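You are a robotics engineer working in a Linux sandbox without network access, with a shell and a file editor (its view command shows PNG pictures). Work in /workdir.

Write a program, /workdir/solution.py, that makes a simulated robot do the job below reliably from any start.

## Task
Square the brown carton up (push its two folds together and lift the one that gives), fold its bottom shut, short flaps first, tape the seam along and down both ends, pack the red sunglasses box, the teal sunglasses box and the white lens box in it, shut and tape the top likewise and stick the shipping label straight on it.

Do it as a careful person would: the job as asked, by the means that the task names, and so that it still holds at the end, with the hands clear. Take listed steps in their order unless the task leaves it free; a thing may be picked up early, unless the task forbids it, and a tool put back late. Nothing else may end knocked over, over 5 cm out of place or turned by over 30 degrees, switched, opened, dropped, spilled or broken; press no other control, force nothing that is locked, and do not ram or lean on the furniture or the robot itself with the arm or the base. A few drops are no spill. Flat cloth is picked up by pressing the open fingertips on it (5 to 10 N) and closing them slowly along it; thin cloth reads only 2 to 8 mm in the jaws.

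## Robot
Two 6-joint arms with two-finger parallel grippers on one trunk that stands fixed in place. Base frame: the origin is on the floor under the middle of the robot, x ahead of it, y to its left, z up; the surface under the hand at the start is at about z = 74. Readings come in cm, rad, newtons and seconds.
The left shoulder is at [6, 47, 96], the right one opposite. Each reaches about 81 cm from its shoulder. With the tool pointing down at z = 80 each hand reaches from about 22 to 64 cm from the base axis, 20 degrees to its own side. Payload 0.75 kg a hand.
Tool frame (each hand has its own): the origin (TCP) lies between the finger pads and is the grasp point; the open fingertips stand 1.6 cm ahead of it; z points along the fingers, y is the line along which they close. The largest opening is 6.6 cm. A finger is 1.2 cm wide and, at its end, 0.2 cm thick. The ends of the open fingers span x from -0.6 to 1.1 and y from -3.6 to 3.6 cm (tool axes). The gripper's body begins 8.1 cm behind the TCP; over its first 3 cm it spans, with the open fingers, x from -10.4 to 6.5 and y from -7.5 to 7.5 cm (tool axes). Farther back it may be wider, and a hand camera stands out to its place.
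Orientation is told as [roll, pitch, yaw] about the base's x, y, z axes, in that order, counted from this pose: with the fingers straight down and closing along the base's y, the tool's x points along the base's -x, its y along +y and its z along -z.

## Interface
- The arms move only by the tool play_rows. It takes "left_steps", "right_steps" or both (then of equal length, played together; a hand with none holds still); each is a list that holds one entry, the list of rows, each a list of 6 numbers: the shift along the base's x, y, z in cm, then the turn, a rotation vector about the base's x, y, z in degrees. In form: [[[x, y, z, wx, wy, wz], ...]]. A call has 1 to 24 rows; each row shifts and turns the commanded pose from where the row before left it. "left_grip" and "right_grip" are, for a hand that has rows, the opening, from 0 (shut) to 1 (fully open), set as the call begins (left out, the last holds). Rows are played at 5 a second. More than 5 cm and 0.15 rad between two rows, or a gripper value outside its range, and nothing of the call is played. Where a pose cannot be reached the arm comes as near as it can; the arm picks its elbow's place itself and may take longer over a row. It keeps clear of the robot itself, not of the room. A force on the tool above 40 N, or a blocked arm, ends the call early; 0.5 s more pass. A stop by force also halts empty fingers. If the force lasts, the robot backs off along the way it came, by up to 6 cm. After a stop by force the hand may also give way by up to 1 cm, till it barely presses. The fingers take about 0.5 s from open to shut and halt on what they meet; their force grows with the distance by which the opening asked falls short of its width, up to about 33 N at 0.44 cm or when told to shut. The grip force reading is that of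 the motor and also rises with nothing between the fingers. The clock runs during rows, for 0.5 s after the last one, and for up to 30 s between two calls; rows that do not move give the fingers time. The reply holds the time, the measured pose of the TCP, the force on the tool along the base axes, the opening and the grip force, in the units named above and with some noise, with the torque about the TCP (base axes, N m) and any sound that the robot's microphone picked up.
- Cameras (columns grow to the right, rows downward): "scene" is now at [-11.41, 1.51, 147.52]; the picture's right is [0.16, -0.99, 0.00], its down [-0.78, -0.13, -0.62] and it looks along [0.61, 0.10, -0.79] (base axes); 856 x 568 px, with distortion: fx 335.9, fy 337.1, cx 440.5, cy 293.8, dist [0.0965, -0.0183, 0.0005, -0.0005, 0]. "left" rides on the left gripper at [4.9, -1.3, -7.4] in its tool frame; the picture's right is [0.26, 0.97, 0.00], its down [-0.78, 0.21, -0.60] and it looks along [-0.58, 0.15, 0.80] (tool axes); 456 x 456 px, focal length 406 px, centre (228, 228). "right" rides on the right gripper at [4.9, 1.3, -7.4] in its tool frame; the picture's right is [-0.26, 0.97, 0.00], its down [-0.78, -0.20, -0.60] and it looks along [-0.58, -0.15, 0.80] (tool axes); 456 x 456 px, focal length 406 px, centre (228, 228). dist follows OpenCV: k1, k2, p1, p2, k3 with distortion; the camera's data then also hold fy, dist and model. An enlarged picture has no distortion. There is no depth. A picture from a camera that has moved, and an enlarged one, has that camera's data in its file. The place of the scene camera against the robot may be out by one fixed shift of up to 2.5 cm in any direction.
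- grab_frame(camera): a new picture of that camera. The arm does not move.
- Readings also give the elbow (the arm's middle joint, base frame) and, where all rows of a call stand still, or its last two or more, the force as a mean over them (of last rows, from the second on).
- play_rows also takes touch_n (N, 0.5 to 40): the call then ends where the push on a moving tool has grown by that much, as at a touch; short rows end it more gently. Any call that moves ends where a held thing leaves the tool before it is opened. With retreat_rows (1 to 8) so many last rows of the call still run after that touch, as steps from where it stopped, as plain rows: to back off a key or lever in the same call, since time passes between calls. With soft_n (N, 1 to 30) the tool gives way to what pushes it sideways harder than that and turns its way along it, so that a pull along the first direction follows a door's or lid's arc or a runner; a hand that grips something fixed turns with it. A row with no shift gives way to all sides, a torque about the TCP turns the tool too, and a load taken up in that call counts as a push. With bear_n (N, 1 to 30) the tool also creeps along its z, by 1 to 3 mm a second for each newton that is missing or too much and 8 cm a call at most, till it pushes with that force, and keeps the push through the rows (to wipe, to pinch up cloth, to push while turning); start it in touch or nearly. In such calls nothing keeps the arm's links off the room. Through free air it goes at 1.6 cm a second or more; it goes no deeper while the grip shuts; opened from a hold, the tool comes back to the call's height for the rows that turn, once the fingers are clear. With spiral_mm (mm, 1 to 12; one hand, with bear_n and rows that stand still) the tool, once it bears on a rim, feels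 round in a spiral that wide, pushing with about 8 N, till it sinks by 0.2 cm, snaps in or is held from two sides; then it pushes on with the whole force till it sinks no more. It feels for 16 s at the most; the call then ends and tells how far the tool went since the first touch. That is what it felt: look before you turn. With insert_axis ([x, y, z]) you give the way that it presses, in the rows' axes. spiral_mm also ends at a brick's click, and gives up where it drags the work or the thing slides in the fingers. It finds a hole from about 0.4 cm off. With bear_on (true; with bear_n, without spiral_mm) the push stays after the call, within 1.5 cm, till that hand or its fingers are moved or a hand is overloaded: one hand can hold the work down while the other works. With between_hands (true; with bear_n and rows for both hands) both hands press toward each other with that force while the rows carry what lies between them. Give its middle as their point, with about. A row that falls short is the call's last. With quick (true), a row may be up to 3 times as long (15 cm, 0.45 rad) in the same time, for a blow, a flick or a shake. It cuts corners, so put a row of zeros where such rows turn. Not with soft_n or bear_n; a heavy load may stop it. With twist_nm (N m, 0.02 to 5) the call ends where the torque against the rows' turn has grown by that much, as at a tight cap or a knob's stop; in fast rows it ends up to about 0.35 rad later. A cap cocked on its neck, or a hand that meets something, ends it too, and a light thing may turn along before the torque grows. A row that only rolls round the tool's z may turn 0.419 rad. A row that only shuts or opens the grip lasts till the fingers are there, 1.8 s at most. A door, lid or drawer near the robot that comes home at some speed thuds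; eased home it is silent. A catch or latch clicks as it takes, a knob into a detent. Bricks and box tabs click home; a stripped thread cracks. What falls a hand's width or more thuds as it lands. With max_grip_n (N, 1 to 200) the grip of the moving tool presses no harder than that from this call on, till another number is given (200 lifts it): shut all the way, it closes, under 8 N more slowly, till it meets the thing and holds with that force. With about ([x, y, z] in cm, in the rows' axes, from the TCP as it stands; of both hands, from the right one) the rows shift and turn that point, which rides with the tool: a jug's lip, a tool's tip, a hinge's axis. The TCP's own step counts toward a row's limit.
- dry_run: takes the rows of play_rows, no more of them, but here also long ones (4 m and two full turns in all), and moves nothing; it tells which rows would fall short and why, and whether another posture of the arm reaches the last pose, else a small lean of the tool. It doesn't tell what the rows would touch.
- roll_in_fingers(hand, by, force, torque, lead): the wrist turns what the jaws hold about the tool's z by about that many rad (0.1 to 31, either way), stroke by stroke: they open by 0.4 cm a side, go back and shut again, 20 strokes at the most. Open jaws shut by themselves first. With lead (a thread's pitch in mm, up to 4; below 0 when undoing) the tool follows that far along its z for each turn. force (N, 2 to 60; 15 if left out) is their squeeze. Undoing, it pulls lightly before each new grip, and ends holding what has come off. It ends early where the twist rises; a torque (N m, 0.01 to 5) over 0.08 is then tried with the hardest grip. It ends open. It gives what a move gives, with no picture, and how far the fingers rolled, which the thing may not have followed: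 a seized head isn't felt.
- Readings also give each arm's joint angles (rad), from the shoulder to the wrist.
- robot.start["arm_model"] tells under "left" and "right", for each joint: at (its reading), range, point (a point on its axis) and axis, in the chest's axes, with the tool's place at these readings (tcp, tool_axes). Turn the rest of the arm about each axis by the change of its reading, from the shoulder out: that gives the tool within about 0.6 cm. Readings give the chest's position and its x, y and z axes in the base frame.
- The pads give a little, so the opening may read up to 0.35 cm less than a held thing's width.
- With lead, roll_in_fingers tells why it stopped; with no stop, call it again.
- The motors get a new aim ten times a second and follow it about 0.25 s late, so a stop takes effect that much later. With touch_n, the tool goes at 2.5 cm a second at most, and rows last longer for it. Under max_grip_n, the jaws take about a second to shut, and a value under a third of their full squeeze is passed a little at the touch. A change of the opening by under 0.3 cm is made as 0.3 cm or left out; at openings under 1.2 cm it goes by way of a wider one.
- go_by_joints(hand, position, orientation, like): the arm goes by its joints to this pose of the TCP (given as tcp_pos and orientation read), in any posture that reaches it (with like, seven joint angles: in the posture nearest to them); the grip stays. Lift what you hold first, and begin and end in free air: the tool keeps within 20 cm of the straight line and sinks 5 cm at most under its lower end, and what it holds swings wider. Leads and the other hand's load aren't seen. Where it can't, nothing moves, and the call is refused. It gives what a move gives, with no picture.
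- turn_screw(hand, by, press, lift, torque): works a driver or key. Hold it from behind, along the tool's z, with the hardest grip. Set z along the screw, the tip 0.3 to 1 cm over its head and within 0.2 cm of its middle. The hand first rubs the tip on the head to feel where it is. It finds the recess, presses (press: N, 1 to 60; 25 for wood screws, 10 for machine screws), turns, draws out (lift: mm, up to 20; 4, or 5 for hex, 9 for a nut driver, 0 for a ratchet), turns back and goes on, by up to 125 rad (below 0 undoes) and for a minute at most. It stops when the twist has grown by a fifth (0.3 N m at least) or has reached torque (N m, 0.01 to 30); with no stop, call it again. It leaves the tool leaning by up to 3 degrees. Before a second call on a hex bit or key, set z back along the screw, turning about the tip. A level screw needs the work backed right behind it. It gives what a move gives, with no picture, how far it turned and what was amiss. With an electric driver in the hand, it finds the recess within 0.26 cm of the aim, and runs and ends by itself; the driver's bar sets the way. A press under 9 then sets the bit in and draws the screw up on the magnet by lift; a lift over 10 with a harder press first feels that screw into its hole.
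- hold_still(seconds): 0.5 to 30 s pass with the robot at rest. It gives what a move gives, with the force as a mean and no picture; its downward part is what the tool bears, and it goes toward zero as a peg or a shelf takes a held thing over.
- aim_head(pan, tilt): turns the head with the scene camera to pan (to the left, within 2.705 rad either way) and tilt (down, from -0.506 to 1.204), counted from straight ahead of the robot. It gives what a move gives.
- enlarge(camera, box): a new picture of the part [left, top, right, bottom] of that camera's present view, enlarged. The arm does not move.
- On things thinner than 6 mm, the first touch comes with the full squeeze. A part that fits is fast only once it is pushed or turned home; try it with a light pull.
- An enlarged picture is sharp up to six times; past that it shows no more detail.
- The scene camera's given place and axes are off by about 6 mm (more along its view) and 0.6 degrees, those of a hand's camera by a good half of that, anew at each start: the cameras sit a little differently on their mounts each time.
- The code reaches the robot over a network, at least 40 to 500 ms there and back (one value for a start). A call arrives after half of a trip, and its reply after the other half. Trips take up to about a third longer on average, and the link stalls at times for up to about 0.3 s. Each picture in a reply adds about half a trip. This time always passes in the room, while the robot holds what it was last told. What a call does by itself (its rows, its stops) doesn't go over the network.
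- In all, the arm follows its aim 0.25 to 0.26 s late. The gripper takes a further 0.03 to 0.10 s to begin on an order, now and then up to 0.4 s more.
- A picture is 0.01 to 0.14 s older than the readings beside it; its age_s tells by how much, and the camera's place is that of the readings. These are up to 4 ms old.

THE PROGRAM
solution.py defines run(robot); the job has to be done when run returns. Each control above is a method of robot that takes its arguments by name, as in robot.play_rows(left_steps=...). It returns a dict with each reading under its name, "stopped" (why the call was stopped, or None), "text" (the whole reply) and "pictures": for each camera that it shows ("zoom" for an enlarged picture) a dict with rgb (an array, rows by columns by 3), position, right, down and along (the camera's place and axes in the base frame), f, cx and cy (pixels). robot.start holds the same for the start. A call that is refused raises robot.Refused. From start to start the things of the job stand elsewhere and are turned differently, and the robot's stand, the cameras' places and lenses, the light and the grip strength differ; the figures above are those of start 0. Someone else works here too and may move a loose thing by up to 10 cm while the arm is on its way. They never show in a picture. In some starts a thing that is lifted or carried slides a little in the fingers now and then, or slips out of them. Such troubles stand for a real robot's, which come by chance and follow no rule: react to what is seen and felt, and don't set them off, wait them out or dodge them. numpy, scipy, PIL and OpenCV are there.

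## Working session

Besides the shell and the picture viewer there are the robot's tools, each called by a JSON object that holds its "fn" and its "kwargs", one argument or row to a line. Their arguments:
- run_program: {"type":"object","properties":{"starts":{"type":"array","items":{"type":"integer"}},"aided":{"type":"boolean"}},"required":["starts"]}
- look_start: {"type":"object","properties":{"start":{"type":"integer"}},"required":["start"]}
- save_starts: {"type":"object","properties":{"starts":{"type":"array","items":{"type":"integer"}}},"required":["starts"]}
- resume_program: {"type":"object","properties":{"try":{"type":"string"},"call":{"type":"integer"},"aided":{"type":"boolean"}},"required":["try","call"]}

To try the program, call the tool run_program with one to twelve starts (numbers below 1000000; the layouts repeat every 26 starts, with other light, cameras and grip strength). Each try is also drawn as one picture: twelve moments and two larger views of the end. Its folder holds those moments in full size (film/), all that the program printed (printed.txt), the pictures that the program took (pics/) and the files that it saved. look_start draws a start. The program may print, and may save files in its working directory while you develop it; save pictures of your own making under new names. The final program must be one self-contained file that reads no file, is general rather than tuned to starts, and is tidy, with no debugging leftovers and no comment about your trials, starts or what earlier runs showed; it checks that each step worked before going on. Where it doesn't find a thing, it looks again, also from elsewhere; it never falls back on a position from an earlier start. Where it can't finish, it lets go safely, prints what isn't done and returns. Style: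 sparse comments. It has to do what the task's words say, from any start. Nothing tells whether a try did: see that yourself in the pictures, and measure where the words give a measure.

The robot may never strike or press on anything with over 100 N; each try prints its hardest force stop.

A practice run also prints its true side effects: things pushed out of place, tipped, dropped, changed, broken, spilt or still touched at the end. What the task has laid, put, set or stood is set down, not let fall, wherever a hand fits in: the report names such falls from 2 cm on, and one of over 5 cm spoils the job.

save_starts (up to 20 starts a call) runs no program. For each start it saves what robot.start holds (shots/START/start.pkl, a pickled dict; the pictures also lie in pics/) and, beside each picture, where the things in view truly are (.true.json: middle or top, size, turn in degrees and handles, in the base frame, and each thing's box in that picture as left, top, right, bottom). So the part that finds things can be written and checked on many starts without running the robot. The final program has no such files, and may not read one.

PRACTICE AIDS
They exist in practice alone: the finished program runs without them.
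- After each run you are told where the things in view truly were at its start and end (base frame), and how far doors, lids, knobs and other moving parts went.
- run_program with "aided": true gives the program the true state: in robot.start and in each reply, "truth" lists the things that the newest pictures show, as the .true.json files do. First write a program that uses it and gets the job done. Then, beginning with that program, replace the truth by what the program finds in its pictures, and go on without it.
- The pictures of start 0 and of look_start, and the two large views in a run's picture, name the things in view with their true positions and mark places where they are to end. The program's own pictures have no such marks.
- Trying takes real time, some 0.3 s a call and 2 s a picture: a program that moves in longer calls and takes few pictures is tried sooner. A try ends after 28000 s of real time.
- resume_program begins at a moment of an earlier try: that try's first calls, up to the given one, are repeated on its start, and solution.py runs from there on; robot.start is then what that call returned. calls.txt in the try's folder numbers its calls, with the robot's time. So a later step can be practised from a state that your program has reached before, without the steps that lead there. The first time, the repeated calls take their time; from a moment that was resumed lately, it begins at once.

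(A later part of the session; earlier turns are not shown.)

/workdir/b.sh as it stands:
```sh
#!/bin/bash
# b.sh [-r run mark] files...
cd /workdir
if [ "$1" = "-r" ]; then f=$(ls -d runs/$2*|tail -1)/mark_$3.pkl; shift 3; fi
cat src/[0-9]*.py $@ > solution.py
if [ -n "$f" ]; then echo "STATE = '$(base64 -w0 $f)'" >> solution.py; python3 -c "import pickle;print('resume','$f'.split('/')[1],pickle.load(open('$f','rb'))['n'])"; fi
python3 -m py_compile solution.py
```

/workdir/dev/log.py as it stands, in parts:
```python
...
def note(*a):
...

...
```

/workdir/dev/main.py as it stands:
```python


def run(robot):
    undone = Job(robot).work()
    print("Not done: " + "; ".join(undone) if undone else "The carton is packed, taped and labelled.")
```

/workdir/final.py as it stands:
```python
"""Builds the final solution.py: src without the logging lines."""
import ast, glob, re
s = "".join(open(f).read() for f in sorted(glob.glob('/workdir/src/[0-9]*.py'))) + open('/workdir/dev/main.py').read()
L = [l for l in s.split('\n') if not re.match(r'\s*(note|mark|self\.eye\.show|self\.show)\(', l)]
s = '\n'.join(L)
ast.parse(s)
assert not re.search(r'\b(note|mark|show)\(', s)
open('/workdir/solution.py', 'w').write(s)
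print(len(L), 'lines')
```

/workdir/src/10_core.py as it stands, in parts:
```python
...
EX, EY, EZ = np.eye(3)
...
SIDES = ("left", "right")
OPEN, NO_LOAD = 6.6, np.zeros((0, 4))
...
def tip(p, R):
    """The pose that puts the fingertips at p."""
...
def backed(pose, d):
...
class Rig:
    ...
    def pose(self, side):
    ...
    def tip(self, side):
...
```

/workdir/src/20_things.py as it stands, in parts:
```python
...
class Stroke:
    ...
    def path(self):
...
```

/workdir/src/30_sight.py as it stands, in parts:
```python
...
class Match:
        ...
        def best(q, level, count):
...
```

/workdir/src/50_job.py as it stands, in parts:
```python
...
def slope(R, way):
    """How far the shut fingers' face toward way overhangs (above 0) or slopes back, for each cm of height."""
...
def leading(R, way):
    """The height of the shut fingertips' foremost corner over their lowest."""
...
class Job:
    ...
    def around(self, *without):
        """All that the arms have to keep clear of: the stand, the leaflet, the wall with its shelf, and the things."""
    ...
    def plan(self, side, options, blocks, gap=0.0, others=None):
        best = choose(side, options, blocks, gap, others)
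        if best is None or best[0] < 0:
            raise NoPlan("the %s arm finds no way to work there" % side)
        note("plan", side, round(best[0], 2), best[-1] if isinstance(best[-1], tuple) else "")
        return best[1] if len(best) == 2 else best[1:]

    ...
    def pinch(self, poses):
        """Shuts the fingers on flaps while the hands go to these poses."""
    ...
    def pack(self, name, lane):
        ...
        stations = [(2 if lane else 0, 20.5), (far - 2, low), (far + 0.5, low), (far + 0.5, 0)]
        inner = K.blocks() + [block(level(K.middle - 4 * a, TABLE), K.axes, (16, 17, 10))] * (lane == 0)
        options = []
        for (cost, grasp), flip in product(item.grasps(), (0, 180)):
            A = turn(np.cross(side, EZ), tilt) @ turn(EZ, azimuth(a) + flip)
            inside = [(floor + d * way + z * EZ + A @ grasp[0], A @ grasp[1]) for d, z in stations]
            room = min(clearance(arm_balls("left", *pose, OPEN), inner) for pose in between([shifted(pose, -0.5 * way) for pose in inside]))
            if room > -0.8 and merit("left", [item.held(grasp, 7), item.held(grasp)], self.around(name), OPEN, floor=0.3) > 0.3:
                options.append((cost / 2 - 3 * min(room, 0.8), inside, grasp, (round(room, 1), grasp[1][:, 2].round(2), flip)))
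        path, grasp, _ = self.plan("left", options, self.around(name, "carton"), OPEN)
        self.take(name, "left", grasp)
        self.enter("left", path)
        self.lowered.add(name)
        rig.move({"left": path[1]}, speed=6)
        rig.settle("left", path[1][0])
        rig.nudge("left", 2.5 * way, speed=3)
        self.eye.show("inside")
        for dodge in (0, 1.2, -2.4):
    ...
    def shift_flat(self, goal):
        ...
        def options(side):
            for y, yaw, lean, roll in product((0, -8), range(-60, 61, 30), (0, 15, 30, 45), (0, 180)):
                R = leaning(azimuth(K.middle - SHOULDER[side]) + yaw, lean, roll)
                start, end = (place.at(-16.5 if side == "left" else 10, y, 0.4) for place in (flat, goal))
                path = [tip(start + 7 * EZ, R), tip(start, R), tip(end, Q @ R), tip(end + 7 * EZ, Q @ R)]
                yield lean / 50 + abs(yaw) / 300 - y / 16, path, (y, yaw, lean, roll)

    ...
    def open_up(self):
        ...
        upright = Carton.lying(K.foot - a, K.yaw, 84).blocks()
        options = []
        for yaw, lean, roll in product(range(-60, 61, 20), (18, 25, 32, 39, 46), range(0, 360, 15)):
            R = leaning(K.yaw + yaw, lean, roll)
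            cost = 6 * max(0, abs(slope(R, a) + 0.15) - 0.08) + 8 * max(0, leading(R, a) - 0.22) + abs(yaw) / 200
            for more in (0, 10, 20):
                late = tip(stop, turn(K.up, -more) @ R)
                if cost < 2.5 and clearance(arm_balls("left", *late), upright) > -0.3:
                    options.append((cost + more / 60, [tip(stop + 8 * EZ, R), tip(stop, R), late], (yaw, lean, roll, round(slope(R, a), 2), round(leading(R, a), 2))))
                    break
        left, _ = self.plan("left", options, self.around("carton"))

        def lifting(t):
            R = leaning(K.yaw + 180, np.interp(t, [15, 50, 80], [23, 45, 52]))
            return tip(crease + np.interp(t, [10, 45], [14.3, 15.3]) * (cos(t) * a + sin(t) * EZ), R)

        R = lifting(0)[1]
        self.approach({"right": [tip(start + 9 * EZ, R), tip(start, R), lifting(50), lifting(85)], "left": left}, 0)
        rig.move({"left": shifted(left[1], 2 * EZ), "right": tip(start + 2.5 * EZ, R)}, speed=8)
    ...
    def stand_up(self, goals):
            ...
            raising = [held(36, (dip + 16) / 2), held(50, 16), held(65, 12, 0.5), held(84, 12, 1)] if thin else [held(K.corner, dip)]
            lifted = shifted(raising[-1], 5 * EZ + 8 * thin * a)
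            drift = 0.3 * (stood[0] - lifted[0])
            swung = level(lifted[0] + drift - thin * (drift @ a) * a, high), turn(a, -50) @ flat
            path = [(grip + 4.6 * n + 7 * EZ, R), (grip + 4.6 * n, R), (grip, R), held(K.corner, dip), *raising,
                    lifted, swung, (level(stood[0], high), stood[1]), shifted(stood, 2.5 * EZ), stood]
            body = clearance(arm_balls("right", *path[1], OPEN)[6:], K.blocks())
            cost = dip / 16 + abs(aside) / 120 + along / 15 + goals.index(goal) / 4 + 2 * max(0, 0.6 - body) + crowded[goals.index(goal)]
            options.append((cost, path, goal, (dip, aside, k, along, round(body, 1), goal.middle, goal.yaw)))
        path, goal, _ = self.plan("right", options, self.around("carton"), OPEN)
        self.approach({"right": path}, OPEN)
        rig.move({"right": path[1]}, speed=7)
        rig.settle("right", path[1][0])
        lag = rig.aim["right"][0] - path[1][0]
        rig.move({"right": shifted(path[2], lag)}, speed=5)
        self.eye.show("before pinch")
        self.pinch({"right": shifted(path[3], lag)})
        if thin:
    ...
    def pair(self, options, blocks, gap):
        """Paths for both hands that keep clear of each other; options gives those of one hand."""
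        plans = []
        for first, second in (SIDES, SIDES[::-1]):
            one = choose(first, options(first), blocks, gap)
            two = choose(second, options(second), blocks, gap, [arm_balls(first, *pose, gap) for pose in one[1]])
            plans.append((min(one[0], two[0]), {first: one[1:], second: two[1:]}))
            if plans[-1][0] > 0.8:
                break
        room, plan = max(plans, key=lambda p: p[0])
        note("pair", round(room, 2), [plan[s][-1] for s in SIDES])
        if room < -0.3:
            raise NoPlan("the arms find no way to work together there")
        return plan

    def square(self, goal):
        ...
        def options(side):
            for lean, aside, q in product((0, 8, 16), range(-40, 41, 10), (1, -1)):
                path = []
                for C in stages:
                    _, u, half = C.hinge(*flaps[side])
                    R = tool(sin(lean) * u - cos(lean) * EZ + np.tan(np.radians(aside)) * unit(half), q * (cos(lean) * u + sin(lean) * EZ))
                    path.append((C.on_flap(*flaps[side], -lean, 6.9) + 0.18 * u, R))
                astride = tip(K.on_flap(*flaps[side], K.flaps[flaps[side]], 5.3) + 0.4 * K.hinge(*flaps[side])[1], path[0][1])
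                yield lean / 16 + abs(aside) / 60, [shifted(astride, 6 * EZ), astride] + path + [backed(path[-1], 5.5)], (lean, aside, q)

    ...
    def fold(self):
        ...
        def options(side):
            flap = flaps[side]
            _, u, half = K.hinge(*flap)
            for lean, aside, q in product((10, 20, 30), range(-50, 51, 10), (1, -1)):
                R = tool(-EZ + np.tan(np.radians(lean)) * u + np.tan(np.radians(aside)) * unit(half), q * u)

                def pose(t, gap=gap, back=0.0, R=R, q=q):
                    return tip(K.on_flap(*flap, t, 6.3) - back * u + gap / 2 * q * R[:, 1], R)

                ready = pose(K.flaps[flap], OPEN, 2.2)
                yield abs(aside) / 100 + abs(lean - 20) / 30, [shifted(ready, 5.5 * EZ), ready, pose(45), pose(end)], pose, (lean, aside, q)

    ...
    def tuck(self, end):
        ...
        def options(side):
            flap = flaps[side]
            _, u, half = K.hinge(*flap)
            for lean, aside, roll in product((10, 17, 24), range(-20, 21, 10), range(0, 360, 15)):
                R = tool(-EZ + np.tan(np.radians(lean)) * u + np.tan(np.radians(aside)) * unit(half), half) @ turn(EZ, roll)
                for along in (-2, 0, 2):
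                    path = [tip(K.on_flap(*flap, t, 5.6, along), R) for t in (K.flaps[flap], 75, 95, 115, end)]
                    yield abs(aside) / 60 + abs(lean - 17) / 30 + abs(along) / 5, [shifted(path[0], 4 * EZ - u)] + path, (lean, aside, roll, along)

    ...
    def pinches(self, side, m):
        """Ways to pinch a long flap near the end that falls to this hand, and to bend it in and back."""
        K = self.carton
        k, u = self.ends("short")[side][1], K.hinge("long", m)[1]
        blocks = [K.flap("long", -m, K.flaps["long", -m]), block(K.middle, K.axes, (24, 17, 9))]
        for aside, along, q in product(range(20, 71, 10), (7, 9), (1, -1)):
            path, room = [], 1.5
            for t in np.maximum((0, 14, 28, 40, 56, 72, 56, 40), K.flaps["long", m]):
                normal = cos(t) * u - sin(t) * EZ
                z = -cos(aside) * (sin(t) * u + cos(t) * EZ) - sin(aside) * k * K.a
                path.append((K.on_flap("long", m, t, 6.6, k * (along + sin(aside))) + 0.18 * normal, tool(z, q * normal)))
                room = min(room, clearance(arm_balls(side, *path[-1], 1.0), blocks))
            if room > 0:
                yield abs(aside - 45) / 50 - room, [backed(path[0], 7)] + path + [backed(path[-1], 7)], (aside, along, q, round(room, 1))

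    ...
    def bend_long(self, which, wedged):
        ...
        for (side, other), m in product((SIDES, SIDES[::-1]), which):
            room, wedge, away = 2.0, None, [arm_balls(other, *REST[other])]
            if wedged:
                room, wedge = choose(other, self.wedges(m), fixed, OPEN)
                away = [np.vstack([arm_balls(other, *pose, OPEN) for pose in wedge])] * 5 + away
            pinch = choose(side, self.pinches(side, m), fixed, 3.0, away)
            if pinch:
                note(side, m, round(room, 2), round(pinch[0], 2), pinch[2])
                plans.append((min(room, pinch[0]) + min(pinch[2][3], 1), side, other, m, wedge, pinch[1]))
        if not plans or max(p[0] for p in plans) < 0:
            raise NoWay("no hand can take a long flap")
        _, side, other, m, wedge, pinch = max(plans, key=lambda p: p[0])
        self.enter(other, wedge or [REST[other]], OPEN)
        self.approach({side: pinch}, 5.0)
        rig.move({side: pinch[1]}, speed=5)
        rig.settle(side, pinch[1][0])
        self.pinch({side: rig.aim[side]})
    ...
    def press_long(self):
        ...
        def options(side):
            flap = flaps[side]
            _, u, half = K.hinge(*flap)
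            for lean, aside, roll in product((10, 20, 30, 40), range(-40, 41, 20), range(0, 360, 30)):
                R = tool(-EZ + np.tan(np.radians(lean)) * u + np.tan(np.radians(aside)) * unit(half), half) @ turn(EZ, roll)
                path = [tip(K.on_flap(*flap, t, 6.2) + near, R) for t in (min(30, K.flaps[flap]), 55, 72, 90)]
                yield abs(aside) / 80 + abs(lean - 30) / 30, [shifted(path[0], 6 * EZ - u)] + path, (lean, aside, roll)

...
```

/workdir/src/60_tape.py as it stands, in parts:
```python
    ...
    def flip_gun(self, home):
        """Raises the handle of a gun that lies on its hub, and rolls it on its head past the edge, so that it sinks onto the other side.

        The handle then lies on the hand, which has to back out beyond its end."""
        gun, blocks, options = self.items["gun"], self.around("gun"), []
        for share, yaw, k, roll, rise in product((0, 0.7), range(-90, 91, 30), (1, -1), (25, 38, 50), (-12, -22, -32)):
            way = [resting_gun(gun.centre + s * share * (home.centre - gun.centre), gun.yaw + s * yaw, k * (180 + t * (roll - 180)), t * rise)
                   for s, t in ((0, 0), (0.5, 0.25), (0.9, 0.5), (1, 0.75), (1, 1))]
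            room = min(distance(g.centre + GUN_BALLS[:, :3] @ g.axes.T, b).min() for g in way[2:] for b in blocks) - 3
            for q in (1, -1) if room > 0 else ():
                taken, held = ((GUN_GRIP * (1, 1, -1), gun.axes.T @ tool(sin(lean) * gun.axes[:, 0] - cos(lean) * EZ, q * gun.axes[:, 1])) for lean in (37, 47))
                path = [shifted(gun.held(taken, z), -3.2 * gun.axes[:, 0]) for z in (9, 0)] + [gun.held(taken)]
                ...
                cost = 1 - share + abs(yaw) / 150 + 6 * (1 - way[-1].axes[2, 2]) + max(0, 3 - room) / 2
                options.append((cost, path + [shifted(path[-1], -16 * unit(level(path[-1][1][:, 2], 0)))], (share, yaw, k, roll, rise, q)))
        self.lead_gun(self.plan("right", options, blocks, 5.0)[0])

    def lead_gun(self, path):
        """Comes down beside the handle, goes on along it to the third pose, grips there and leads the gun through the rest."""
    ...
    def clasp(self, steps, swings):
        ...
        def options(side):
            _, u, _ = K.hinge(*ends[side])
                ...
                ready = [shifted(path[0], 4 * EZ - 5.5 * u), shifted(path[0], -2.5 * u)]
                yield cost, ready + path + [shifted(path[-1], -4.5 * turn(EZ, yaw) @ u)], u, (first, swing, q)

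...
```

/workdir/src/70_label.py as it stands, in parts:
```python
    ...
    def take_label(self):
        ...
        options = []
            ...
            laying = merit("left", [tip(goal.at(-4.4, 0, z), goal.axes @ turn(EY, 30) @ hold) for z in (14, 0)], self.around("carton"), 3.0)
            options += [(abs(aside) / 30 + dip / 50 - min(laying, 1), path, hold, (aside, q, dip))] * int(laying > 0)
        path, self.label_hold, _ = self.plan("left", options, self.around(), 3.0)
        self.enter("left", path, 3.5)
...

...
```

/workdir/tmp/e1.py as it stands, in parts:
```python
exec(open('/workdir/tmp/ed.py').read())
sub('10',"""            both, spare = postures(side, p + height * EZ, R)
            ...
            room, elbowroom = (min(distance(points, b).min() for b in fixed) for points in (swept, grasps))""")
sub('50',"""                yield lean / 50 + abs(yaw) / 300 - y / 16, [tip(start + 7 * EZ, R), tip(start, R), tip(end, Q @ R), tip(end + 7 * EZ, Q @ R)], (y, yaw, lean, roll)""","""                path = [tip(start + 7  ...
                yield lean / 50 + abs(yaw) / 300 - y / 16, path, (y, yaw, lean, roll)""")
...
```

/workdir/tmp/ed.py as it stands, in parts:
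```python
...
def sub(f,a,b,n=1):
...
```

```bash
cd /workdir && cp -r src tmp/src_before_tags && cat > tmp/e2.py <<'EOF'
exec(open('/workdir/tmp/ed.py').read())
sub('50',"inside, grasp, (round(room, 1), grasp[1][:, 2].round(2), flip)))","inside, grasp))")
sub('50','path, grasp, _ = self.plan("left", options, self.around(name, "carton"), OPEN)','path, grasp = self.plan("left", options, self.around(name, "carton"), OPEN)')
sub('50',"""                path = [tip(start + 7 * EZ, R), tip(start, R), tip(end, Q @ R), tip(end + 7 * EZ, Q @ R)]
                yield lean / 50 + abs(yaw) / 300 - y / 16, path, (y, yaw, lean, roll)""","""                yield lean / 50 + abs(yaw) / 300 - y / 16, [tip(start + 7 * EZ, R), tip(start, R), tip(end, Q @ R), tip(end + 7 * EZ, Q @ R)]""")
sub('50',", late], (yaw, lean, roll, round(slope(R, a), 2), round(leading(R, a), 2))))",", late]))")
sub('50','left, _ = self.plan("left", options, self.around("carton"))','left = self.plan("left", options, self.around("carton"))')
sub('50',"options.append((cost, path, goal, (dip, aside, k, along, round(body, 1), goal.middle, goal.yaw)))","options.append((cost, path, goal))")
sub('50','path, goal, _ = self.plan("right", options, self.around("carton"), OPEN)','path, goal = self.plan("right", options, self.around("carton"), OPEN)')
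sub('50',"[backed(path[-1], 5.5)], (lean, aside, q)","[backed(path[-1], 5.5)]")
sub('50',"pose(45), pose(end)], pose, (lean, aside, q)","pose(45), pose(end)], pose")
sub('50'," + path, (lean, aside, roll, along)"," + path")
sub('50',"[backed(path[-1], 7)], (aside, along, q, round(room, 1))","[backed(path[-1], 7)], room")
sub('50',"min(pinch[2][3], 1)","min(pinch[2], 1)")
sub('50'," + path, (lean, aside, roll)"," + path")
sub('50','note("plan", side, round(best[0], 2), best[-1] if isinstance(best[-1], tuple) else "")','note("plan", side, round(best[0], 2))')
sub('50','note("pair", round(room, 2), [plan[s][-1] for s in SIDES])','note("pair", round(room, 2))')
sub('60',", 0)))], (share, yaw, k, roll, rise, q)))",", 0)))]))")
sub('60','self.lead_gun(self.plan("right", options, blocks, 5.0)[0])','self.lead_gun(self.plan("right", options, blocks, 5.0))')
sub('60',"@ u)], u, (first, swing, q)","@ u)], u")
sub('70',"path, hold, (aside, q, dip))]","path, hold)]")
sub('70','path, self.label_hold, _ = self.plan(','path, self.label_hold = self.plan(')
EOF
python3 tmp/e2.py; diff -r src tmp/src_before_tags | grep -c '^<'; grep -n "round(" src/[0-9]*.py | grep -v "note(" | cut -c1-200; grep -n "_ = self.plan\|_ = choose\|, _ in\|, _, " src/[5-8]*.py | cut -c1-170; python3 final.py; python3 tmp/lint.py
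```

```text
20
src/50_job.py:39:    def around(self, *without):
src/50_job.py:66:        self.rig.travel(side, path, self.around(), gap)
src/50_job.py:100:        self.enter(side, self.plan(side, options, self.around(), OPEN), OPEN)
src/50_job.py:191:        blocks = self.around(name, "carton") + (place or self.packing_place).blocks()
src/50_job.py:218:        item, blocks, rig = self.items[name], self.around(name), self.rig
src/50_job.py:265:            if room > -0.8 and merit("left", [item.held(grasp, 7), item.held(grasp)], self.around(name), OPEN, floor=0.3) > 0.3:
src/50_job.py:267:        path, grasp = self.plan("left", options, self.around(name, "carton"), OPEN)
src/50_job.py:291:        K, fixed, spots = self.carton, self.around("carton", *BOXES), []
src/50_job.py:340:        plan = self.pair(options, self.around("carton"), 6.0)
src/50_job.py:366:        left = self.plan("left", options, self.around("carton"))
src/50_job.py:454:        path, goal = self.plan("right", options, self.around("carton"), OPEN)
src/50_job.py:526:        plan = self.pair(options, self.around("carton"), 4.0)
src/50_job.py:548:        blocks = self.around("carton") + [K.flap(*f, t) for f, t in K.flaps.items() if f[0] == "long"]
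src/50_job.py:575:        blocks = self.around("carton") + [K.flap(*f, t) for f, t in K.flaps.items() if f[0] == "long"]
src/50_job.py:624:        rig, fixed, plans = self.rig, self.around("carton"), []
src/50_job.py:671:        plan = self.pair(options, self.around("carton"), 0.0)
src/60_tape.py:10:        path = self.plan("right", options, self.around("gun"), 4.6)
src/60_tape.py:44:        gun, blocks, grasps, options = self.items["gun"], self.around("gun"), [], []
src/60_tape.py:72:        gun, blocks, options = self.items["gun"], self.around("gun"), []
src/60_tape.py:110:        hold = self.plan("left", options, self.around("carton"), OPEN, [gun])
src/60_tape.py:135:        return self.plan("left", options, self.around("carton"), 4.0, [gun])
src/60_tape.py:209:        plan = self.pair(options, self.around("carton"), OPEN)
src/70_label.py:16:        return self.plan("right", options, self.around("carton"), 4.0, others)
src/70_label.py:28:            laying = merit("left", [tip(goal.at(-4.4, 0, z), goal.axes @ turn(EY, 30) @ hold) for z in (14, 0)], self.around("carton"), 3.0)
src/70_label.py:30:        path, self.label_hold = self.plan("left", options, self.around(), 3.0)
src/70_label.py:52:            crowding = max(0, 2 - clearance(rig.balls("left", pose), self.around())) + max(0, 13 - norm(behind - self.label.centre)) / 4
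src/70_label.py:54:        path, yaw = self.plan("left", options, self.around())
src/80_run.py:7:        blocks = self.around() + [block((50, 0, TABLE), np.eye(3), (70, 200, 19))]
src/80_run.py:50:        rig, things, options = self.rig, self.around(), []
src/80_run.py:286:                    failed.update({later: later for later, _, _ in steps[i + 1:]})
2598 lines
unused def run 2595
long lines 1 162
```

```bash
cd /workdir && ./b.sh dev/log.py && echo ok && df -h /workdir | tail -1 && du -sh runs
```

```text
ok
/dev/vda        252G   14G   68G  17% /
13G	runs
```

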